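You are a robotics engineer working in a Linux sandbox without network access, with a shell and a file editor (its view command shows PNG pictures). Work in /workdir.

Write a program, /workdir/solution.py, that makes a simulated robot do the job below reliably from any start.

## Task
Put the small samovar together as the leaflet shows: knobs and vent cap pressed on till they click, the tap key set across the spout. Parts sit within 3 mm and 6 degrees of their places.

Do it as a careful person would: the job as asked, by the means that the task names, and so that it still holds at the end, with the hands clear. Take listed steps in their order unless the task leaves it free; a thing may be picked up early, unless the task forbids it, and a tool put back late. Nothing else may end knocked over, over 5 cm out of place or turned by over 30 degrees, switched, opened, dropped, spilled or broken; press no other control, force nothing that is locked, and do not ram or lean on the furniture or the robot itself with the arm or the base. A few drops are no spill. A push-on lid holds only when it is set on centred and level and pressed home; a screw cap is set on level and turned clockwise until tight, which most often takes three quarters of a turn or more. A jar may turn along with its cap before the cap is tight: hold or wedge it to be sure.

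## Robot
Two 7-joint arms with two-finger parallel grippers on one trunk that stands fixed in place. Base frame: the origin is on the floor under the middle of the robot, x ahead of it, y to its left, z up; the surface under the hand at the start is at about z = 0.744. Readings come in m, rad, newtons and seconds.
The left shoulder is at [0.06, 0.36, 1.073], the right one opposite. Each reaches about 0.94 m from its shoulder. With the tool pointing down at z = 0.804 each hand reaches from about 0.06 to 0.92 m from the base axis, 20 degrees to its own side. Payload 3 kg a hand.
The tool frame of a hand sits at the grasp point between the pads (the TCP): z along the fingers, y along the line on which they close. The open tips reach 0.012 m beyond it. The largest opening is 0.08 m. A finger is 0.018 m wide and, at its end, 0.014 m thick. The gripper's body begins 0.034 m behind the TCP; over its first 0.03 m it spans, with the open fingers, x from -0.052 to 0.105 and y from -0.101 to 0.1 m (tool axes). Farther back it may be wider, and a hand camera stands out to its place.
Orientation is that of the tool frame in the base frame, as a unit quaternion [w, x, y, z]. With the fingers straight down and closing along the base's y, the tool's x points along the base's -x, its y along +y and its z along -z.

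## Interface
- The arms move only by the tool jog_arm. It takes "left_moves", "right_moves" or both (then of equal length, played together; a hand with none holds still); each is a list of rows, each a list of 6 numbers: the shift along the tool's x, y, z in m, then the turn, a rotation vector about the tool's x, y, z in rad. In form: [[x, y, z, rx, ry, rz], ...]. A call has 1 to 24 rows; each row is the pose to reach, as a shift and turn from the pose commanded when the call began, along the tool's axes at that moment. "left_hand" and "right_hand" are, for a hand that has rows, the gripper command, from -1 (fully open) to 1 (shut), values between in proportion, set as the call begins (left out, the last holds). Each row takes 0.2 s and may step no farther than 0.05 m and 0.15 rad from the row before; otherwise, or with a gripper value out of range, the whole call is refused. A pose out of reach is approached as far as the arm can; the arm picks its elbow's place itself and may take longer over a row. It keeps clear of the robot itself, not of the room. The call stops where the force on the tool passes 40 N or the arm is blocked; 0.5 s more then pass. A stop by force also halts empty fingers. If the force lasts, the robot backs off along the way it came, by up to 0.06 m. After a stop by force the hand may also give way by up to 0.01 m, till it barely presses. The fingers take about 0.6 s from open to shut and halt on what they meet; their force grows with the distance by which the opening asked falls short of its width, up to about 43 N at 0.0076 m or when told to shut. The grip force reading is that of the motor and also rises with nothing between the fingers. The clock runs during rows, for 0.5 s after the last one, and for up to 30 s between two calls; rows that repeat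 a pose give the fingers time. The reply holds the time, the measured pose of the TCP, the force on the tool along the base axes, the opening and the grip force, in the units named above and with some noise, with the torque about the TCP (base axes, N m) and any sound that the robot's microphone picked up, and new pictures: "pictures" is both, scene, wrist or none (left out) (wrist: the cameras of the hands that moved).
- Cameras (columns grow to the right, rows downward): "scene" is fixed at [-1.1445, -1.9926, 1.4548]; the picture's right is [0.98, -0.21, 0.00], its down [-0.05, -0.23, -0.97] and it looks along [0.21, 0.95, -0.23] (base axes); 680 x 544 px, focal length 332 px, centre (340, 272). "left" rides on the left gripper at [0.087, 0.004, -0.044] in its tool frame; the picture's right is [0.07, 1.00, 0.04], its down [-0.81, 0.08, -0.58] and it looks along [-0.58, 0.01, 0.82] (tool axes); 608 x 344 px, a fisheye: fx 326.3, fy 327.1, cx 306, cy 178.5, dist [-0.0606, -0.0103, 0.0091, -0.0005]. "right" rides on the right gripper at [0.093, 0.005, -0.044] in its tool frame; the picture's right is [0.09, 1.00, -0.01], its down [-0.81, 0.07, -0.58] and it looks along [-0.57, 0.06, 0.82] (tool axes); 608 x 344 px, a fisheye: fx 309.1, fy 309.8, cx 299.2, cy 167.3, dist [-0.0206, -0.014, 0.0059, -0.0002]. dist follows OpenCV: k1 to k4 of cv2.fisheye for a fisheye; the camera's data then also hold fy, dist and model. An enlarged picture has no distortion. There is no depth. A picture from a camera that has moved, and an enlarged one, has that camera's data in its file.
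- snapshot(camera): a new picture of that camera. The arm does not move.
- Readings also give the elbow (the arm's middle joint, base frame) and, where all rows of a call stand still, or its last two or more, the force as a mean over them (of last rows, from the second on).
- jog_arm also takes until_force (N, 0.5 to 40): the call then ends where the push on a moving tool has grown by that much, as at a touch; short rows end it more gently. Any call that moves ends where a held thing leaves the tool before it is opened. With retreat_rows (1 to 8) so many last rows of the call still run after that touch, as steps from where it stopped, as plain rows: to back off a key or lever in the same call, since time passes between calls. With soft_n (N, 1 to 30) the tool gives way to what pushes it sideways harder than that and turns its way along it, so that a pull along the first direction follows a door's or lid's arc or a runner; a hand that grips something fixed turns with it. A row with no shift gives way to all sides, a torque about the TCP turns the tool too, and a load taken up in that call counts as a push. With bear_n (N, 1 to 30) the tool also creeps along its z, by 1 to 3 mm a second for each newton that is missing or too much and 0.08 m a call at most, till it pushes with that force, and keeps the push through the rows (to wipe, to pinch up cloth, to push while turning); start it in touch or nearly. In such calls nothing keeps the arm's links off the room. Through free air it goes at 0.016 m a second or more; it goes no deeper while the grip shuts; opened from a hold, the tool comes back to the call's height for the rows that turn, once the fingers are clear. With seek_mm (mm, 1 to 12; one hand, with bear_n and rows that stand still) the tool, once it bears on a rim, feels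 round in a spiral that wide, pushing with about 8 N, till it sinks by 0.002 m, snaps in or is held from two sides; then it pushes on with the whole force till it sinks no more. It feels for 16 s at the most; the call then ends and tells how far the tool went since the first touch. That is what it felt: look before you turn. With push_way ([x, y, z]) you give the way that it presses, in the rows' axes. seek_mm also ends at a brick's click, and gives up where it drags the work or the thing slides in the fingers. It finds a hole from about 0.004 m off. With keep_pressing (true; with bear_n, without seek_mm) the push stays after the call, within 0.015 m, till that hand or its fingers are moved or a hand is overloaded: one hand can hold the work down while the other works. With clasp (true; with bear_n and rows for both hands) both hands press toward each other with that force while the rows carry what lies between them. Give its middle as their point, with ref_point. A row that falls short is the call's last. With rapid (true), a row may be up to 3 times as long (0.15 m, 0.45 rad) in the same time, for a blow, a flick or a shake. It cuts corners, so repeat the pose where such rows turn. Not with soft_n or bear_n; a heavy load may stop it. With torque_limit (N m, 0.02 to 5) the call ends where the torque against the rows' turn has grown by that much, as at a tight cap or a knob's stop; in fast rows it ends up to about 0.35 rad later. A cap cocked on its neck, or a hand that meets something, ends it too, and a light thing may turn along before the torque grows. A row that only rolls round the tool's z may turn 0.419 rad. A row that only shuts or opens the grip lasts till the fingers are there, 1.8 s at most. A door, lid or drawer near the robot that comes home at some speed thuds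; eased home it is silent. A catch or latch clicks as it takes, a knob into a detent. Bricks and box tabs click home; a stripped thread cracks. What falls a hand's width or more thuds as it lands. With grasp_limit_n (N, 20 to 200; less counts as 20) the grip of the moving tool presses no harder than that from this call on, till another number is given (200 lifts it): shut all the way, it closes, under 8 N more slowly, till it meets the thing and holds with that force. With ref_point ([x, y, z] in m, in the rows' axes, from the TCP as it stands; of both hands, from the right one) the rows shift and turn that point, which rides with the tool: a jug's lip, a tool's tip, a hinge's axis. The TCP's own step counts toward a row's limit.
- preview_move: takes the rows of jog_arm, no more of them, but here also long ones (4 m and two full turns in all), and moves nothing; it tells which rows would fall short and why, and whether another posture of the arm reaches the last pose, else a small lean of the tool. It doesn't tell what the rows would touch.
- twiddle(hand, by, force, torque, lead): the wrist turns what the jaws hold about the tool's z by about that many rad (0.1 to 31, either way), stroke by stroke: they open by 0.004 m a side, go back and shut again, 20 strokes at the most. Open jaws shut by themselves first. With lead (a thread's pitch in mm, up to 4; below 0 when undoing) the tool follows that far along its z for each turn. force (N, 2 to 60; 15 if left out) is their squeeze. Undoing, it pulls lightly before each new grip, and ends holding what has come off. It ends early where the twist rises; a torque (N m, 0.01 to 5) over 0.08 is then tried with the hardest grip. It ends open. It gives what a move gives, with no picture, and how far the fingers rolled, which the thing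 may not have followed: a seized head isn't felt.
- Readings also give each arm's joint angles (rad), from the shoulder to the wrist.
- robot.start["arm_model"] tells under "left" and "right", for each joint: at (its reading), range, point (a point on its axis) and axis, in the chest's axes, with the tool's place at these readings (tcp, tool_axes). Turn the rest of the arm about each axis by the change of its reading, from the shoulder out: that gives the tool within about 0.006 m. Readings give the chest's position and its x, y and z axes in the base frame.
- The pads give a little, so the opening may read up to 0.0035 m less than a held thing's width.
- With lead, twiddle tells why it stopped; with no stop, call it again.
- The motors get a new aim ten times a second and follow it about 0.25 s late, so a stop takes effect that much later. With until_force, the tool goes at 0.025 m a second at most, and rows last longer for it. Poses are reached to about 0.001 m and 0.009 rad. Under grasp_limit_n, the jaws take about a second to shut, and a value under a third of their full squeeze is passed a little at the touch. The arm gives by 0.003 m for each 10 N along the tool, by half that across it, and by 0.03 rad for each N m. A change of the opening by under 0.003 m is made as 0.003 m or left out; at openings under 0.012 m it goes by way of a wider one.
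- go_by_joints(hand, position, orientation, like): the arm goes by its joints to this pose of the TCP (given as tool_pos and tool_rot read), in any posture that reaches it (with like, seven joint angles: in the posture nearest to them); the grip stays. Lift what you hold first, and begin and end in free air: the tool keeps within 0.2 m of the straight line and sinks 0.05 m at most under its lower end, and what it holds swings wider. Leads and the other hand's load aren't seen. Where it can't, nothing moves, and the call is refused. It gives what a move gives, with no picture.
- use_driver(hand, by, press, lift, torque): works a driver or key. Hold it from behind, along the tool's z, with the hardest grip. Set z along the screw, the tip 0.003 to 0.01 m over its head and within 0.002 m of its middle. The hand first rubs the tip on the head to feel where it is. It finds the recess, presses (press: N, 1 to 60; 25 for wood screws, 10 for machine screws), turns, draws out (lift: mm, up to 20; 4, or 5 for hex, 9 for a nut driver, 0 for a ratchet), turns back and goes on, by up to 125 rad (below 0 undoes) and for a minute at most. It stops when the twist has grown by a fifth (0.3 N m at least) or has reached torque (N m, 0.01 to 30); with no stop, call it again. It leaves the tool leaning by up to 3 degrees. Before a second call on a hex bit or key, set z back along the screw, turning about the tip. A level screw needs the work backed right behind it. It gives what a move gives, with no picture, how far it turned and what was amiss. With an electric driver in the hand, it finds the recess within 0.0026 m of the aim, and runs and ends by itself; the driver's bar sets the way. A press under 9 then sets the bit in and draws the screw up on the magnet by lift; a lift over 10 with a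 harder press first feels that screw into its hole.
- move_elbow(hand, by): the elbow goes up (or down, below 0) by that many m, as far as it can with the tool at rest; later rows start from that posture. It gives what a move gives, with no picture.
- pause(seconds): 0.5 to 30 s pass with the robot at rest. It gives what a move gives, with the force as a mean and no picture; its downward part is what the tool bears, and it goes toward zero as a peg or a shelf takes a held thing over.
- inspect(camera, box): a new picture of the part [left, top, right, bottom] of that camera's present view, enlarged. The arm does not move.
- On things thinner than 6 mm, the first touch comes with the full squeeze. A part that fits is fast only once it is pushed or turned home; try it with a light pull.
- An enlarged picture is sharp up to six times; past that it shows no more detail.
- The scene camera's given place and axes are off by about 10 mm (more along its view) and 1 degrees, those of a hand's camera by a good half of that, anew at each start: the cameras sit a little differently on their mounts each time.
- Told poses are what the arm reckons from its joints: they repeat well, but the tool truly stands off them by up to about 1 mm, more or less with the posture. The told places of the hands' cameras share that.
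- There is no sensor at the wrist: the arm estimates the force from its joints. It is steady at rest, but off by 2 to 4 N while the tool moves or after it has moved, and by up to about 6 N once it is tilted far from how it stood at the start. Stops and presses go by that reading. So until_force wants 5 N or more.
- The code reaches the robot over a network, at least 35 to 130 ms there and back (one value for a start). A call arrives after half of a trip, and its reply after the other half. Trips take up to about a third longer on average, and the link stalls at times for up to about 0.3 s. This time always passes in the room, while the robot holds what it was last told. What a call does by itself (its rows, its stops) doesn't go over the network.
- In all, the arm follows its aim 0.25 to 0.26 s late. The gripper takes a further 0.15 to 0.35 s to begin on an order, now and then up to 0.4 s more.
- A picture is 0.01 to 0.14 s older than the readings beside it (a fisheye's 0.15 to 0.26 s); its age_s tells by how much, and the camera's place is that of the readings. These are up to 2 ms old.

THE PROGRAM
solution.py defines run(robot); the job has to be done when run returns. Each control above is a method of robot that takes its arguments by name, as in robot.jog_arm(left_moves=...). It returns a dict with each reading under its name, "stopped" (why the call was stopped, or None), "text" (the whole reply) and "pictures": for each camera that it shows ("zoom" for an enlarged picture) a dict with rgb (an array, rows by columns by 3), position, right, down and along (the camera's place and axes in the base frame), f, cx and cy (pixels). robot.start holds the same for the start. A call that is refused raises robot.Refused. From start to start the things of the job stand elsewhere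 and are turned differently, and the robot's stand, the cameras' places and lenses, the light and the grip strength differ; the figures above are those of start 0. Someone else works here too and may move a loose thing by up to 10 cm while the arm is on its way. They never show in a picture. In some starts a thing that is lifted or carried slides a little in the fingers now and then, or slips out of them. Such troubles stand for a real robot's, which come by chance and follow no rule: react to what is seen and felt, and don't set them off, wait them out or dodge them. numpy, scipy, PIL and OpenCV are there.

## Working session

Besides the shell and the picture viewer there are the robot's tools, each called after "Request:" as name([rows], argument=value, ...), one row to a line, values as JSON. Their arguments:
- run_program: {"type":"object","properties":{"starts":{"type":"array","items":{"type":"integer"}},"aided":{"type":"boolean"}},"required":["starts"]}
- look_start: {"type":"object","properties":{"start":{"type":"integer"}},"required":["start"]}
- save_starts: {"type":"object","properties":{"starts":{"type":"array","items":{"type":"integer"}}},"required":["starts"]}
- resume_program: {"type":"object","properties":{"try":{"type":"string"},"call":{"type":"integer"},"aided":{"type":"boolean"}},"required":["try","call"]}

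Start 0 reads:
time_s: 0.0
left_tool_pos: [0.6418, 0.0254, 1.0862]
left_tool_rot: [0.0, 0.0, 1.0, 0.0]
left_force: [0.0, 0.0, 0.0]
left_torque: [0.0, 0.0, 0.0]
left_grip_width: 0.0799
left_gripper_force: 0.1
left_joint angles: [0.464, 0.377, 0.07, 1.517, -0.028, 1.248, 0.538]
left_elbow: [0.23, 0.269, 1.3371]
right_tool_pos: [0.3947, -0.3557, 1.1573]
right_tool_rot: [0.0, 0.0, 1.0, 0.0]
right_force: [0.0, 0.0, 0.0]
right_torque: [0.0, 0.0, 0.0]
right_grip_width: 0.0799
right_gripper_force: 0.0
right_joint angles: [0.07, -0.719, -0.044, 2.503, -0.03, 1.358, 0.042]
right_elbow: [-0.0861, -0.374, 1.3651]
chest position: [0.0, -0.0, 1.073]
chest axes: [[1.0, 0.0, 0.0], [0.0, 1.0, 0.0], [0.0, 0.0, 1.0]]
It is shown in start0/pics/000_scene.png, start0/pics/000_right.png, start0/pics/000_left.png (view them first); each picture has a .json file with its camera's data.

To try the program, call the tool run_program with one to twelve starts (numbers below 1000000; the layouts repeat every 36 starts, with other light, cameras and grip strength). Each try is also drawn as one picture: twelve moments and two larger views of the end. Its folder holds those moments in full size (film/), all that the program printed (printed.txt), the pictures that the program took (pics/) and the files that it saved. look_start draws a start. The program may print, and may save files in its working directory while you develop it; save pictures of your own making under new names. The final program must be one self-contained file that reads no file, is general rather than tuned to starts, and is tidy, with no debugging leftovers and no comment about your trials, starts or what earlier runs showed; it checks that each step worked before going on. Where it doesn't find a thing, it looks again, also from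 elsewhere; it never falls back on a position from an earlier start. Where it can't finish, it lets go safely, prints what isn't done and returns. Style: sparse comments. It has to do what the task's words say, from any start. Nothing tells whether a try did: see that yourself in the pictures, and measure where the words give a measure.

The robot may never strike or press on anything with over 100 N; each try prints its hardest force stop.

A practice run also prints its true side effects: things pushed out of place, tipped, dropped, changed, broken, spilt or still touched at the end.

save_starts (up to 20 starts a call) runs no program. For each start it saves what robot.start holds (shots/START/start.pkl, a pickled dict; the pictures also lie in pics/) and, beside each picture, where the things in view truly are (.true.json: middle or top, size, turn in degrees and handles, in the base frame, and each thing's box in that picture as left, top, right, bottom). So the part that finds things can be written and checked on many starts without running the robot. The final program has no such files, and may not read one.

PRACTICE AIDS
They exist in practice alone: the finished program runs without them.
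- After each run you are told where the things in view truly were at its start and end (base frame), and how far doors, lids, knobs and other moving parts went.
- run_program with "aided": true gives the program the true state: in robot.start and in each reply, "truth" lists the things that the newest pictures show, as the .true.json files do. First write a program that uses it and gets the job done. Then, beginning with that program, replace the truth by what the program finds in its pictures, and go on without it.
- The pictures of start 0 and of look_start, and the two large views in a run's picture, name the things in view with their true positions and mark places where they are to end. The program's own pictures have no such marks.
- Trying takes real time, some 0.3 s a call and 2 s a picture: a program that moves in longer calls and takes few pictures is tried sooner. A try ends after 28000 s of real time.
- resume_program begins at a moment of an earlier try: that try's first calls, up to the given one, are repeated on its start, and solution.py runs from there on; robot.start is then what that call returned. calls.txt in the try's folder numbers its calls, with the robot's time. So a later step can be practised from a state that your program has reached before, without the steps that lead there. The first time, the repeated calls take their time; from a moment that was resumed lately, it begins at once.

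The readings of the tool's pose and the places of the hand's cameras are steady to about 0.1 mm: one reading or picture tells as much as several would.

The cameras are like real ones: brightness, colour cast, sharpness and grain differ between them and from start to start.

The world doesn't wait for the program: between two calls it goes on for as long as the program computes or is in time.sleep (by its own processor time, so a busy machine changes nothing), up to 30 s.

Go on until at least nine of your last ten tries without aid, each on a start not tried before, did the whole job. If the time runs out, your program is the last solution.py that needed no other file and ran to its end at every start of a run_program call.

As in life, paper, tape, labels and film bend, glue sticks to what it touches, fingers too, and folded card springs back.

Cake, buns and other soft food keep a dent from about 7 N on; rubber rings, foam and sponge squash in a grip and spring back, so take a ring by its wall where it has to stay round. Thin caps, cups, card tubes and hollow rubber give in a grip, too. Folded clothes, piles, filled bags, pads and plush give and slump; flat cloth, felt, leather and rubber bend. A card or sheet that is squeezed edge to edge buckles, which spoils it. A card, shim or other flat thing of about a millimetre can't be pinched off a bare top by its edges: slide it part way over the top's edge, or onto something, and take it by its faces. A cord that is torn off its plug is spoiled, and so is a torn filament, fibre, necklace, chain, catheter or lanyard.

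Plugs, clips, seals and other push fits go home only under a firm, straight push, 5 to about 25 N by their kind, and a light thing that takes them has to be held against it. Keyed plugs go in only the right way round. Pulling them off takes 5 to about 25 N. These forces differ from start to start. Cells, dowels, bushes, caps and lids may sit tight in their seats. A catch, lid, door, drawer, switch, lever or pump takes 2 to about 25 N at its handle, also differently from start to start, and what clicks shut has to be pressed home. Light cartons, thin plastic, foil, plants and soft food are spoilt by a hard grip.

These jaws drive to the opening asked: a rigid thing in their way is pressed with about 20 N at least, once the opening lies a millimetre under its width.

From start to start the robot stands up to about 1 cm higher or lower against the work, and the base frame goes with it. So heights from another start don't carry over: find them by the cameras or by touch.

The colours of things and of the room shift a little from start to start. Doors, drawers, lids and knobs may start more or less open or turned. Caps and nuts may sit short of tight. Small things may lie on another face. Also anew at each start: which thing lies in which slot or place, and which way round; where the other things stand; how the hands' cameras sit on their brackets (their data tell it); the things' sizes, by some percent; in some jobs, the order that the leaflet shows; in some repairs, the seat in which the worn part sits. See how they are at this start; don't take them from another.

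```bash
cd /workdir; ls -laR . | head -50; for f in start0/pics/*.json; do echo $f; cat $f; echo; done; nproc; python3 -c "import cv2, scipy, numpy; print(cv2.__version__, scipy.__version__, numpy.__version__)"
```

```text
.:
total 16
drwxr-xr-x  4 agent agent 4096 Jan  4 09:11 .
drwxr-xr-x 22 root  root  4096 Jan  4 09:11 ..
drwxr-xr-x  2 agent agent 4096 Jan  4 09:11 pics
drwxr-xr-x  3 agent agent 4096 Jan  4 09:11 start0

./pics:
total 8
drwxr-xr-x 2 agent agent 4096 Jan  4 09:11 .
drwxr-xr-x 4 agent agent 4096 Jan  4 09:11 ..

./start0:
total 12
drwxr-xr-x 3 agent agent 4096 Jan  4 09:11 .
drwxr-xr-x 4 agent agent 4096 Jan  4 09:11 ..
drwxr-xr-x 2 agent agent 4096 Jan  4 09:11 pics

./start0/pics:
total 1100
drwxr-xr-x 2 agent agent   4096 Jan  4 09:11 .
drwxr-xr-x 3 agent agent   4096 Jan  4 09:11 ..
-rw-r--r-- 1 agent agent    274 Jan  1  1970 000_left.json
-rw-r--r-- 1 agent agent 272450 Jan  1  1970 000_left.png
-rw-r--r-- 1 agent agent    275 Jan  1  1970 000_right.json
-rw-r--r-- 1 agent agent 269704 Jan  1  1970 000_right.png
-rw-r--r-- 1 agent agent    200 Jan  1  1970 000_scene.json
-rw-r--r-- 1 agent agent 559066 Jan  1  1970 000_scene.png
start0/pics/000_left.json
{"position": [0.555, 0.0299, 1.1305], "right": [-0.0732, 0.9964, -0.0418], "down": [0.811, 0.0838, 0.579], "along": [0.5804, 0.0086, -0.8143], "f": 326.3, "cx": 306.0, "cy": 178.5, "fy": 327.1, "dist": [-0.0606, -0.0103, 0.0091, -0.0005], "model": "fisheye", "age_s": 0.224}
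start0/pics/000_right.json
{"position": [0.3019, -0.3506, 1.202], "right": [-0.0902, 0.9959, 0.0084], "down": [0.8134, 0.0688, 0.5776], "along": [0.5746, 0.0589, -0.8163], "f": 309.1, "cx": 299.2, "cy": 167.3, "fy": 309.8, "dist": [-0.0206, -0.014, 0.0059, -0.0002], "model": "fisheye", "age_s": 0.227}
start0/pics/000_scene.json
{"position": [-1.1445, -1.9926, 1.4548], "right": [0.9774, -0.2112, 0.0], "down": [-0.0496, -0.2294, -0.9721], "along": [0.2053, 0.9501, -0.2347], "f": 331.9, "cx": 340.0, "cy": 272.0, "age_s": 0.089}
2
4.12.0 1.16.1 2.3.5
```

View /workdir/start0/pics/000_scene.png

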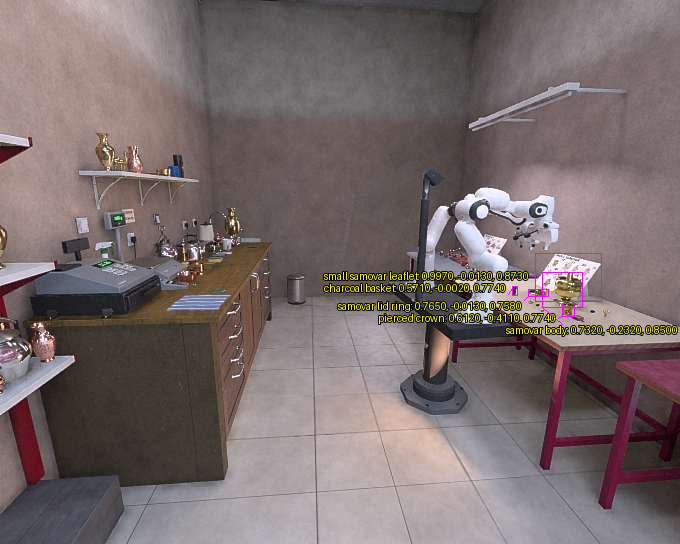

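View /workdir/start0/pics/000_right.png

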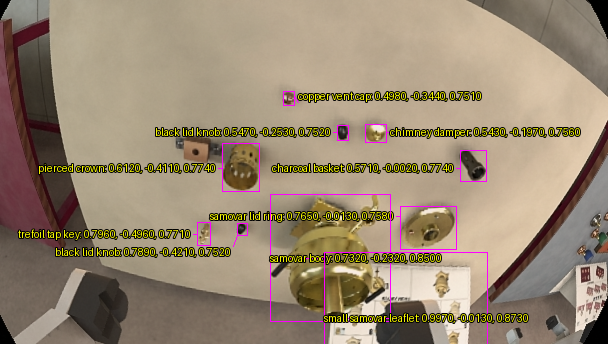

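View /workdir/start0/pics/000_left.png

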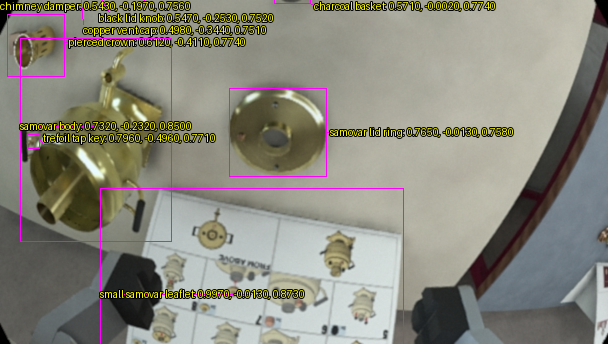

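Request:
save_starts(starts=[0,1,2,3,4,5,6,7,8,9,10,11])

```text
shots/0: start.pkl, pics/000_scene.true.json, pics/000_right.true.json, pics/000_left.true.json
shots/1: start.pkl, pics/000_scene.true.json, pics/000_right.true.json, pics/000_left.true.json
shots/2: start.pkl, pics/000_scene.true.json, pics/000_right.true.json, pics/000_left.true.json
shots/3: start.pkl, pics/000_scene.true.json, pics/000_right.true.json, pics/000_left.true.json
shots/4: start.pkl, pics/000_scene.true.json, pics/000_right.true.json, pics/000_left.true.json
shots/5: start.pkl, pics/000_scene.true.json, pics/000_right.true.json, pics/000_left.true.json
shots/6: start.pkl, pics/000_scene.true.json, pics/000_right.true.json, pics/000_left.true.json
shots/7: start.pkl, pics/000_scene.true.json, pics/000_right.true.json, pics/000_left.true.json
shots/8: start.pkl, pics/000_scene.true.json, pics/000_right.true.json, pics/000_left.true.json
shots/9: start.pkl, pics/000_scene.true.json, pics/000_right.true.json, pics/000_left.true.json
shots/10: start.pkl, pics/000_scene.true.json, pics/000_right.true.json, pics/000_left.true.json
shots/11: start.pkl, pics/000_scene.true.json, pics/000_right.true.json, pics/000_left.true.json
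```

```bash
cd /workdir; ls -R shots/0; cat shots/0/pics/000_right.true.json; echo; cat shots/0/pics/000_scene.true.json; echo; python3 -c "
import pickle
d=pickle.load(open('shots/0/start.pkl','rb'))
for k,v in d.items():
    if k=='pictures':
        for c,p in v.items(): print(c,{a:(b if a!='rgb' else b.shape) for a,b in p.items()})
    else: print(k,v)
"
```

```text
shots/0:
pics
start.pkl

shots/0/pics:
000_left.json
000_left.png
000_left.true.json
000_right.json
000_right.png
000_right.true.json
000_scene.json
000_scene.png
000_scene.true.json
{"time_s": 0.0, "things": [{"name": "trefoil tap key", "centre": [0.796, -0.496, 0.771], "size": [0.032, 0.018, 0.054], "yaw": -53.0, "tilt": 0, "foot_top_z": [0.744, 0.797], "box": [197, 222, 210, 245]}, {"name": "charcoal basket", "centre": [0.571, -0.002, 0.774], "size": [0.033, 0.033, 0.061], "yaw": -59.0, "tilt": 0, "foot_top_z": [0.744, 0.804], "box": [460, 150, 486, 181]}, {"name": "samovar lid ring", "centre": [0.765, -0.013, 0.758], "size": [0.129, 0.129, 0.028], "yaw": 3.0, "tilt": 0, "foot_top_z": [0.744, 0.772], "box": [400, 206, 456, 249]}, {"name": "chimney damper", "centre": [0.543, -0.197, 0.756], "size": [0.033, 0.033, 0.024], "yaw": 40.0, "tilt": 0, "foot_top_z": [0.744, 0.768], "box": [365, 124, 386, 142]}, {"name": "pierced crown", "centre": [0.612, -0.411, 0.774], "size": [0.057, 0.057, 0.061], "yaw": -124.0, "tilt": 0, "foot_top_z": [0.744, 0.804], "box": [222, 143, 259, 191]}, {"name": "black lid knob", "centre": [0.547, -0.253, 0.752], "size": [0.018, 0.018, 0.022], "yaw": -168.0, "tilt": 90, "foot_top_z": [0.744, 0.761], "box": [337, 125, 348, 140]}, {"name": "black lid knob", "centre": [0.789, -0.421, 0.752], "size": [0.018, 0.018, 0.022], "yaw": 161.0, "tilt": 90, "foot_top_z": [0.744, 0.761], "box":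 [237, 223, 247, 235]}, {"name": "copper vent cap", "centre": [0.498, -0.344, 0.751], "size": [0.017, 0.017, 0.015], "yaw": 36.0, "tilt": 0, "foot_top_z": [0.744, 0.758], "box": [283, 91, 294, 105]}, {"name": "samovar body", "centre": [0.732, -0.232, 0.85], "size": [0.21, 0.219, 0.213], "yaw": -115.0, "tilt": 0, "foot_top_z": [0.744, 0.957], "box": [270, 194, 390, 321]}, {"name": "small samovar leaflet", "centre": [0.997, -0.013, 0.873], "size": [0.408, 0.187, 0.258], "yaw": -96.0, "tilt": 0, "foot_top_z": [0.744, 1.001], "box": [324, 252, 487, 384]}]}
{"time_s": 0.0, "things": [{"name": "trefoil tap key", "centre": [0.796, -0.496, 0.771], "size": [0.032, 0.018, 0.054], "yaw": -53.0, "tilt": 0, "foot_top_z": [0.744, 0.797]}, {"name": "charcoal basket", "centre": [0.571, -0.002, 0.774], "size": [0.033, 0.033, 0.061], "yaw": -59.0, "tilt": 0, "foot_top_z": [0.744, 0.804], "box": [512, 286, 517, 295]}, {"name": "samovar lid ring", "centre": [0.765, -0.013, 0.758], "size": [0.129, 0.129, 0.028], "yaw": 3.0, "tilt": 0, "foot_top_z": [0.744, 0.772], "box": [528, 289, 548, 296]}, {"name": "chimney damper", "centre": [0.543, -0.197, 0.756], "size": [0.033, 0.033, 0.024], "yaw": 40.0, "tilt": 0, "foot_top_z": [0.744, 0.768]}, {"name": "pierced crown", "centre": [0.612, -0.411, 0.774], "size": [0.057, 0.057, 0.061], "yaw": -124.0, "tilt": 0, "foot_top_z": [0.744, 0.804], "box": [562, 303, 574, 316]}, {"name": "black lid knob", "centre": [0.547, -0.253, 0.752], "size": [0.018, 0.018, 0.022], "yaw": -168.0, "tilt": 90, "foot_top_z": [0.744, 0.761]}, {"name": "black lid knob", "centre": [0.789, -0.421, 0.752], "size": [0.018, 0.018, 0.022], "yaw": 161.0, "tilt": 90, "foot_top_z": [0.744, 0.761]}, {"name": "copper vent cap", "centre": [0.498, -0.344, 0.751], "size": [0.017, 0.017, 0.015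], "yaw": 36.0, "tilt": 0, "foot_top_z": [0.744, 0.758]}, {"name": "samovar body", "centre": [0.732, -0.232, 0.85], "size": [0.21, 0.219, 0.213], "yaw": -115.0, "tilt": 0, "foot_top_z": [0.744, 0.957], "box": [542, 272, 582, 307]}, {"name": "small samovar leaflet", "centre": [0.997, -0.013, 0.873], "size": [0.408, 0.187, 0.258], "yaw": -96.0, "tilt": 0, "foot_top_z": [0.744, 1.001], "box": [535, 253, 601, 301]}]}
stopped None
text time_s: 0.0
left_tool_pos: [0.6418, 0.0254, 1.0862]
left_tool_rot: [0.0, 0.0, 1.0, 0.0]
left_force: [0.0, 0.0, 0.0]
left_torque: [0.0, 0.0, 0.0]
left_grip_width: 0.0799
left_gripper_force: 0.1
left_joint angles: [0.464, 0.377, 0.07, 1.517, -0.028, 1.248, 0.538]
left_elbow: [0.23, 0.269, 1.3371]
right_tool_pos: [0.3947, -0.3557, 1.1573]
right_tool_rot: [0.0, 0.0, 1.0, 0.0]
right_force: [0.0, 0.0, 0.0]
right_torque: [0.0, 0.0, 0.0]
right_grip_width: 0.0799
right_gripper_force: 0.0
right_joint angles: [0.07, -0.719, -0.044, 2.503, -0.03, 1.358, 0.042]
right_elbow: [-0.0861, -0.374, 1.3651]
chest position: [0.0, -0.0, 1.073]
chest axes: [[1.0, 0.0, 0.0], [0.0, 1.0, 0.0], [0.0, 0.0, 1.0]]
time_s 0.0
left_tool_pos [0.6418, 0.0254, 1.0862]
left_tool_rot [0.0, 0.0, 1.0, 0.0]
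left_force [0.0, 0.0, 0.0]
left_torque [0.0, 0.0, 0.0]
left_grip_width 0.0799
left_gripper_force 0.1
left_joint angles [0.464, 0.377, 0.07, 1.517, -0.028, 1.248, 0.538]
left_elbow [0.23, 0.269, 1.3371]
right_tool_pos [0.3947, -0.3557, 1.1573]
right_tool_rot [0.0, 0.0, 1.0, 0.0]
right_force [0.0, 0.0, 0.0]
right_torque [0.0, 0.0, 0.0]
right_grip_width 0.0799
right_gripper_force 0.0
right_joint angles [0.07, -0.719, -0.044, 2.503, -0.03, 1.358, 0.042]
right_elbow [-0.0861, -0.374, 1.3651]
chest position [0.0, -0.0, 1.073]
chest axes [[1.0, 0.0, 0.0], [0.0, 1.0, 0.0], [0.0, 0.0, 1.0]]
scene {'position': array([-1.1445, -1.9926,  1.4548]), 'right': array([ 0.9774, -0.2112,  0.    ]), 'down': array([-0.0496, -0.2294, -0.9721]), 'along': array([ 0.2053,  0.9501, -0.2347]), 'f': 331.9, 'cx': 340.0, 'cy': 272.0, 'age_s': 0.089, 'rgb': (544, 680, 3)}
right {'position': array([ 0.3019, -0.3506,  1.202 ]), 'right': array([-0.0902,  0.9959,  0.0084]), 'down': array([0.8134, 0.0688, 0.5776]), 'along': array([ 0.5746,  0.0589, -0.8163]), 'f': 309.1, 'cx': 299.2, 'cy': 167.3, 'fy': 309.8, 'dist': array([-0.0206, -0.014 ,  0.0059, -0.0002]), 'model': 'fisheye', 'age_s': 0.227, 'rgb': (344, 608, 3)}
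left {'position': array([0.555 , 0.0299, 1.1305]), 'right': array([-0.0732,  0.9964, -0.0418]), 'down': array([0.811 , 0.0838, 0.579 ]), 'along': array([ 0.5804,  0.0086, -0.8143]), 'f': 326.3, 'cx': 306.0, 'cy': 178.5, 'fy': 327.1, 'dist': array([-0.0606, -0.0103,  0.0091, -0.0005]), 'model': 'fisheye', 'age_s': 0.224, 'rgb': (344, 608, 3)}
arm_model {'left': {'at': [0.46408, 0.37682, 0.07016, 1.51721, -0.0281, 1.24826, 0.53843], 'range': [[-2.86234, 2.86234], [-1.72788, 1.72788], [-2.86234, 2.86234], [0.10472, 3.03687], [-2.86234, 2.86234], [-0.57596, 3.12414], [-3.64774, 2.07694]], 'point': [[0.06, 0.36, 0.0], [0.06, 0.36, 0.0], [0.164, 0.3079, 0.2938], [0.2298, 0.2685, 0.2635], [0.5662, 0.0705, 0.2201], [0.5662, 0.0705, 0.2201], [0.6418, 0.0254, 0.1131]], 'axis': [[0.0, 0.0, -1.0], [0.4476, 0.8942, 0.0], [-0.3291, 0.1647, -0.9298], [0.5048, 0.8629, -0.0258], [-0.8145, 0.486, 0.3169], [0.5126, 0.8586, 0.0009], [-0.0006, -0.0007, 1.0]], 'slides': [False, False, False, False, False, False, False], 'tcp': [0.6419, 0.0255, 0.0131], 'tool_axes': [[-1.0, -0.0002, -0.0006], [-0.0002, 1.0, 0.0007], [0.0006, 0.0007, -1.0]]}, 'right': {'at': [0.06929, -0.71925, -0.04381, 2.50315, -0.02932, 1.35787, 0.04276], 'range': [[-2.86234, 2.86234], [-1.72788, 1.72788], [-2.86234, 2.86234], [0.10472, 3.03687], [-2.86234, 2.86234], [-0.57596, 3.12414], [-3.64774, 2.07694]], 'point': [[0.06, -0.36, 0.0], [0.06, -0.36, 0.0], [-0.1477, -0.3744, 0.2377], [-0.0856, -0.3737, 0.292], [0.3069, -0.3594, 0.2912], [0.3069, -0.3594, 0.2912], [0.3948, -0.3557, 0.1842]], 'axis': [[0.0, 0.0, 1.0], [-0.0692, 0.9976, 0.0], [-0.6572, -0.0456, 0.7523], [-0.0363, 0.9989, 0.0288], [0.9764, 0.0416, -0.2119], [-0.0425, 0.9991, 0.0002], [-0.0006, 0.0002, -1.0]], 'slides': [False, False, False, False, False, False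, False], 'tcp': [0.3947, -0.3557, 0.0842], 'tool_axes': [[-1.0, 0.0002, 0.0006], [0.0002, 1.0, 0.0002], [-0.0006, 0.0002, -1.0]]}}
```

```bash
cd /workdir; mkdir -p tools view; cat > tools/montage.py <<'E'
import sys
from PIL import Image
def montage(files,out,cols=2,scale=1.0,rot=False):
    ims=[Image.open(f).convert('RGB') if isinstance(f,str) else Image.fromarray(f) for f in files]
    ims=[i.resize((int(i.width*scale),int(i.height*scale)),Image.LANCZOS) for i in ims]
    if rot: ims=[i.rotate(180) for i in ims]
    w=max(i.width for i in ims);h=max(i.height for i in ims)
    rows=(len(ims)+cols-1)//cols
    M=Image.new('RGB',(w*cols,h*rows))
    for k,i in enumerate(ims): M.paste(i,((k%cols)*w,(k//cols)*h))
    M.save(out)
if __name__=='__main__':
    montage(sys.argv[5:],sys.argv[1],int(sys.argv[2]),float(sys.argv[3]),sys.argv[4]=='1')
E
python3 tools/montage.py view/m1.png 3 1 1 shots/{0,1,2,3,4,5}/pics/000_{left,right}.png
python3 tools/montage.py view/m2.png 3 1 1 shots/{6,7,8,9,10,11}/pics/000_{left,right}.png
python3 tools/montage.py view/m3.png 3 1 0 shots/{1,2,3,4,5,6}/pics/000_scene.png
python3 -c "
import json,pickle
for s in range(12):
    d=pickle.load(open(f'shots/{s}/start.pkl','rb'))
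    print(s,d['left_tool_pos'],d['right_tool_pos'],d['pictures']['scene']['position'])
    seen={}
    for c in ['scene','left','right']:
        for t in json.load(open(f'shots/{s}/pics/000_{c}.true.json'))['things']:
            t.pop('box',None); seen[(t['name'],tuple(t['centre']))]=t
    for k in sorted(seen): print('   ',*seen[k].values())
"
```

```text
0 [0.6418, 0.0254, 1.0862] [0.3947, -0.3557, 1.1573] [-1.1445 -1.9926  1.4548]
    black lid knob [0.547, -0.253, 0.752] [0.018, 0.018, 0.022] -168.0 90 [0.744, 0.761]
    black lid knob [0.789, -0.421, 0.752] [0.018, 0.018, 0.022] 161.0 90 [0.744, 0.761]
    charcoal basket [0.571, -0.002, 0.774] [0.033, 0.033, 0.061] -59.0 0 [0.744, 0.804]
    chimney damper [0.543, -0.197, 0.756] [0.033, 0.033, 0.024] 40.0 0 [0.744, 0.768]
    copper vent cap [0.498, -0.344, 0.751] [0.017, 0.017, 0.015] 36.0 0 [0.744, 0.758]
    pierced crown [0.612, -0.411, 0.774] [0.057, 0.057, 0.061] -124.0 0 [0.744, 0.804]
    samovar body [0.732, -0.232, 0.85] [0.21, 0.219, 0.213] -115.0 0 [0.744, 0.957]
    samovar lid ring [0.765, -0.013, 0.758] [0.129, 0.129, 0.028] 3.0 0 [0.744, 0.772]
    small samovar leaflet [0.997, -0.013, 0.873] [0.408, 0.187, 0.258] -96.0 0 [0.744, 1.001]
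    trefoil tap key [0.796, -0.496, 0.771] [0.032, 0.018, 0.054] -53.0 0 [0.744, 0.797]
1 [0.5664, 0.1988, 1.1085] [0.6399, -0.2495, 1.1114] [-0.654   1.6274  2.1646]
    black lid knob [0.514, -0.173, 0.759] [0.018, 0.018, 0.023] 102.0 90 [0.749, 0.768]
    black lid knob [0.747, -0.124, 0.759] [0.018, 0.018, 0.023] -164.0 90 [0.749, 0.768]
    charcoal basket [0.481, 0.071, 0.781] [0.035, 0.035, 0.064] -19.0 0 [0.749, 0.813]
    chimney damper [0.493, 0.327, 0.762] [0.035, 0.035, 0.026] 98.0 0 [0.749, 0.775]
    copper vent cap [0.716, 0.262, 0.757] [0.017, 0.017, 0.015] 27.0 0 [0.749, 0.765]
    pierced crown [0.755, -0.313, 0.781] [0.059, 0.059, 0.064] -123.0 0 [0.749, 0.813]
    samovar body [0.72, 0.04, 0.861] [0.22, 0.23, 0.224] -55.0 0 [0.749, 0.973]
    samovar lid ring [0.636, 0.422, 0.764] [0.135, 0.135, 0.03] -124.0 0 [0.749, 0.779]
    trefoil tap key [0.633, -0.156, 0.777] [0.034, 0.018, 0.056] 146.0 0 [0.749, 0.806]
2 [0.5648, 0.1135, 1.1312] [0.4985, -0.2357, 1.0865] [-0.2138  1.5091  2.1733]
    black lid knob [0.393, -0.122, 0.756] [0.017, 0.017, 0.021] -116.0 90 [0.747, 0.765]
    black lid knob [0.608, -0.259, 0.756] [0.017, 0.017, 0.021] 122.0 90 [0.747, 0.765]
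    charcoal basket [0.423, 0.017, 0.777] [0.032, 0.032, 0.059] -121.0 0 [0.747, 0.807]
    chimney damper [0.462, 0.205, 0.759] [0.032, 0.032, 0.024] -7.0 0 [0.748, 0.771]
    copper vent cap [0.677, 0.332, 0.755] [0.016, 0.016, 0.014] -132.0 0 [0.747, 0.762]
    pierced crown [0.874, -0.276, 0.777] [0.055, 0.055, 0.059] -52.0 0 [0.748, 0.807]
    samovar body [0.696, -0.074, 0.852] [0.205, 0.214, 0.208] -38.0 0 [0.747, 0.956]
    samovar lid ring [0.654, 0.219, 0.761] [0.126, 0.126, 0.028] -60.0 0 [0.748, 0.775]
    trefoil tap key [0.714, -0.233, 0.774] [0.032, 0.017, 0.053] -89.0 0 [0.747, 0.8]
3 [0.4522, 0.2752, 1.127] [0.5024, -0.1981, 1.0631] [-0.8007  1.5596  2.1096]
    black lid knob [0.596, 0.319, 0.753] [0.019, 0.019, 0.023] 40.0 90 [0.744, 0.763]
    black lid knob [0.703, -0.322, 0.753] [0.019, 0.019, 0.023] 104.0 90 [0.744, 0.763]
    charcoal basket [0.462, -0.051, 0.777] [0.036, 0.036, 0.065] -36.0 0 [0.744, 0.809]
    chimney damper [0.883, -0.102, 0.757] [0.036, 0.036, 0.026] 6.0 0 [0.744, 0.77]
    copper vent cap [0.495, 0.3, 0.752] [0.018, 0.018, 0.016] 137.0 0 [0.744, 0.76]
    pierced crown [0.609, 0.199, 0.777] [0.061, 0.061, 0.065] 89.0 0 [0.744, 0.809]
    samovar body [0.656, -0.127, 0.859] [0.227, 0.236, 0.23] -49.0 0 [0.744, 0.974]
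    samovar lid ring [0.694, 0.275, 0.759] [0.139, 0.139, 0.031] 162.0 0 [0.744, 0.774]
    trefoil tap key [0.653, -0.3, 0.773] [0.035, 0.019, 0.058] 12.0 0 [0.744, 0.802]
4 [0.5139, 0.2339, 1.0836] [0.6633, -0.16, 1.0994] [-0.0645 -1.9112  1.3068]
    black lid knob [0.436, 0.155, 0.746] [0.018, 0.018, 0.022] -109.0 90 [0.737, 0.755]
    black lid knob [0.612, 0.451, 0.746] [0.018, 0.018, 0.022] 47.0 90 [0.737, 0.755]
    charcoal basket [0.467, 0.202, 0.768] [0.034, 0.034, 0.062] 118.0 0 [0.737, 0.799]
    chimney damper [0.702, -0.259, 0.75] [0.034, 0.034, 0.025] -38.0 0 [0.737, 0.762]
    copper vent cap [0.428, -0.183, 0.745] [0.017, 0.017, 0.015] 34.0 0 [0.737, 0.752]
    pierced crown [0.556, -0.141, 0.768] [0.058, 0.058, 0.062] -170.0 0 [0.737, 0.799]
    samovar body [0.627, 0.122, 0.846] [0.214, 0.223, 0.217] -38.0 0 [0.737, 0.954]
    samovar lid ring [0.52, 0.371, 0.752] [0.132, 0.132, 0.029] -12.0 0 [0.737, 0.766]
    trefoil tap key [0.875, -0.176, 0.765] [0.033, 0.018, 0.055] 165.0 0 [0.737, 0.792]
5 [0.5087, 0.2387, 1.1421] [0.5561, -0.2147, 1.0885] [-0.5307  1.6058  2.0403]
    black lid knob [0.568, -0.311, 0.758] [0.019, 0.019, 0.023] -24.0 90 [0.749, 0.768]
    black lid knob [0.674, -0.095, 0.758] [0.019, 0.019, 0.023] 29.0 90 [0.749, 0.768]
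    charcoal basket [0.621, -0.192, 0.781] [0.035, 0.035, 0.064] 3.0 0 [0.749, 0.813]
    chimney damper [0.716, 0.303, 0.762] [0.035, 0.035, 0.026] -103.0 0 [0.749, 0.775]
    copper vent cap [0.764, 0.214, 0.757] [0.018, 0.018, 0.016] -124.0 0 [0.749, 0.764]
    pierced crown [0.541, 0.063, 0.781] [0.06, 0.06, 0.064] -101.0 0 [0.749, 0.813]
    samovar body [0.707, 0.023, 0.862] [0.223, 0.232, 0.226] -49.0 0 [0.749, 0.975]
    samovar lid ring [0.583, 0.205, 0.764] [0.137, 0.137, 0.03] -65.0 0 [0.749, 0.779]
    trefoil tap key [0.707, -0.187, 0.777] [0.034, 0.019, 0.057] 34.0 0 [0.749, 0.806]
6 [0.5985, 0.2306, 1.132] [0.5271, -0.2655, 1.0695] [-0.4478  1.5477  1.9944]
    black lid knob [0.528, -0.062, 0.739] [0.018, 0.018, 0.022] -133.0 90 [0.73, 0.748]
    black lid knob [0.532, 0.087, 0.739] [0.018, 0.018, 0.022] -60.0 90 [0.73, 0.748]
    charcoal basket [0.63, -0.357, 0.761] [0.034, 0.034, 0.061] 179.0 0 [0.73, 0.791]
    chimney damper [0.448, -0.145, 0.743] [0.034, 0.034, 0.025] 48.0 0 [0.73, 0.755]
    pierced crown [0.578, 0.007, 0.761] [0.057, 0.057, 0.061] -33.0 0 [0.73, 0.791]
    samovar body [0.682, -0.212, 0.838] [0.212, 0.221, 0.215] -99.0 0 [0.73, 0.945]
    samovar lid ring [0.714, 0.077, 0.745] [0.13, 0.13, 0.029] -9.0 0 [0.73, 0.759]
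    trefoil tap key [0.852, -0.205, 0.757] [0.033, 0.018, 0.054] 148.0 0 [0.73, 0.784]
7 [0.5581, 0.1717, 1.129] [0.4458, -0.263, 1.1039] [-0.5423  1.8189  2.1585]
    black lid knob [0.602, -0.219, 0.753] [0.018, 0.018, 0.022] -177.0 90 [0.744, 0.762]
    black lid knob [0.666, -0.13, 0.753] [0.018, 0.018, 0.022] -145.0 90 [0.744, 0.762]
    charcoal basket [0.429, 0.322, 0.776] [0.035, 0.035, 0.063] 154.0 0 [0.744, 0.807]
    chimney damper [0.682, 0.467, 0.757] [0.035, 0.035, 0.025] -56.0 0 [0.744, 0.77]
    copper vent cap [0.516, 0.111, 0.752] [0.017, 0.017, 0.015] 24.0 0 [0.744, 0.759]
    pierced crown [0.813, -0.129, 0.776] [0.059, 0.059, 0.063] -43.0 0 [0.744, 0.807]
    samovar body [0.727, 0.105, 0.855] [0.218, 0.227, 0.221] -104.0 0 [0.744, 0.965]
    samovar lid ring [0.707, 0.307, 0.759] [0.134, 0.134, 0.029] 73.0 0 [0.744, 0.774]
    trefoil tap key [0.675, -0.32, 0.772] [0.033, 0.018, 0.056] -30.0 0 [0.744, 0.8]
8 [0.4966, 0.1644, 1.0938] [0.5529, -0.3431, 1.1262] [-1.5452  1.1862  2.286 ]
    black lid knob [0.609, -0.193, 0.753] [0.019, 0.019, 0.023] 98.0 90 [0.743, 0.762]
    black lid knob [0.745, 0.376, 0.753] [0.019, 0.019, 0.023] -123.0 90 [0.743, 0.762]
    charcoal basket [0.516, -0.044, 0.775] [0.035, 0.035, 0.064] -102.0 0 [0.743, 0.808]
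    chimney damper [0.531, 0.173, 0.756] [0.035, 0.035, 0.026] 134.0 0 [0.743, 0.769]
    copper vent cap [0.551, -0.217, 0.751] [0.018, 0.018, 0.016] -20.0 0 [0.743, 0.759]
    pierced crown [0.882, -0.239, 0.775] [0.06, 0.06, 0.064] -165.0 0 [0.743, 0.808]
    samovar body [0.664, 0.041, 0.856] [0.223, 0.233, 0.227] -136.0 0 [0.743, 0.97]
    samovar lid ring [0.696, 0.253, 0.758] [0.137, 0.137, 0.03] -153.0 0 [0.743, 0.773]
    trefoil tap key [0.787, -0.193, 0.772] [0.034, 0.019, 0.057] 51.0 0 [0.743, 0.8]
9 [0.4701, 0.2347, 1.0951] [0.5672, -0.228, 1.0879] [-1.3386  1.1653  2.3319]
    black lid knob [0.551, 0.317, 0.744] [0.017, 0.017, 0.021] 44.0 90 [0.736, 0.753]
    black lid knob [0.765, -0.187, 0.744] [0.017, 0.017, 0.021] -172.0 90 [0.736, 0.753]
    charcoal basket [0.524, 0.016, 0.765] [0.032, 0.032, 0.058] 146.0 0 [0.736, 0.794]
    chimney damper [0.6, 0.14, 0.748] [0.032, 0.032, 0.023] 150.0 0 [0.736, 0.759]
    copper vent cap [0.492, -0.071, 0.743] [0.016, 0.016, 0.014] -104.0 0 [0.736, 0.75]
    pierced crown [0.823, -0.38, 0.765] [0.054, 0.054, 0.058] 87.0 0 [0.736, 0.794]
    samovar body [0.752, -0.005, 0.838] [0.201, 0.209, 0.203] -106.0 0 [0.736, 0.939]
    samovar lid ring [0.665, 0.257, 0.75] [0.123, 0.123, 0.027] 56.0 0 [0.736, 0.763]
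    trefoil tap key [0.469, -0.236, 0.762] [0.031, 0.017, 0.051] -170.0 0 [0.736, 0.787]
10 [0.5109, 0.1447, 1.1402] [0.4803, -0.2429, 1.0863] [-0.8624  1.6052  2.1761]
    black lid knob [0.591, 0.053, 0.746] [0.017, 0.017, 0.02] 113.0 90 [0.737, 0.754]
    black lid knob [0.755, 0.076, 0.746] [0.017, 0.017, 0.02] -172.0 90 [0.737, 0.754]
    charcoal basket [0.639, 0.096, 0.766] [0.032, 0.032, 0.058] -91.0 0 [0.737, 0.795]
    chimney damper [0.504, -0.081, 0.749] [0.032, 0.032, 0.023] -78.0 0 [0.737, 0.761]
    copper vent cap [0.473, -0.004, 0.744] [0.016, 0.016, 0.014] 148.0 0 [0.737, 0.751]
    pierced crown [0.802, -0.337, 0.766] [0.054, 0.054, 0.058] -90.0 0 [0.737, 0.795]
    samovar body [0.645, -0.09, 0.839] [0.2, 0.208, 0.203] -139.0 0 [0.738, 0.94]
    samovar lid ring [0.712, 0.259, 0.751] [0.123, 0.123, 0.027] -144.0 0 [0.737, 0.764]
    trefoil tap key [0.676, -0.258, 0.763] [0.031, 0.017, 0.051] 20.0 0 [0.737, 0.789]
11 [0.439, 0.2698, 1.0901] [0.5892, -0.1987, 1.1564] [-0.0793 -1.9005  1.9559]
    black lid knob [0.474, 0.078, 0.755] [0.018, 0.018, 0.022] 119.0 90 [0.746, 0.764]
    black lid knob [0.674, 0.11, 0.755] [0.018, 0.018, 0.022] 43.0 90 [0.746, 0.764]
    charcoal basket [0.832, -0.342, 0.777] [0.034, 0.034, 0.062] -174.0 0 [0.746, 0.808]
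    chimney damper [0.673, -0.308, 0.758] [0.034, 0.034, 0.025] -151.0 0 [0.746, 0.771]
    copper vent cap [0.551, -0.058, 0.753] [0.017, 0.017, 0.015] -29.0 0 [0.746, 0.761]
    pierced crown [0.478, 0.156, 0.777] [0.058, 0.058, 0.062] -8.0 0 [0.746, 0.808]
    samovar body [0.657, -0.058, 0.855] [0.215, 0.224, 0.218] -134.0 0 [0.746, 0.964]
    samovar lid ring [0.625, 0.275, 0.76] [0.132, 0.132, 0.029] 86.0 0 [0.746, 0.775]
    trefoil tap key [0.756, -0.27, 0.773] [0.033, 0.018, 0.055] 98.0 0 [0.746, 0.801]
```

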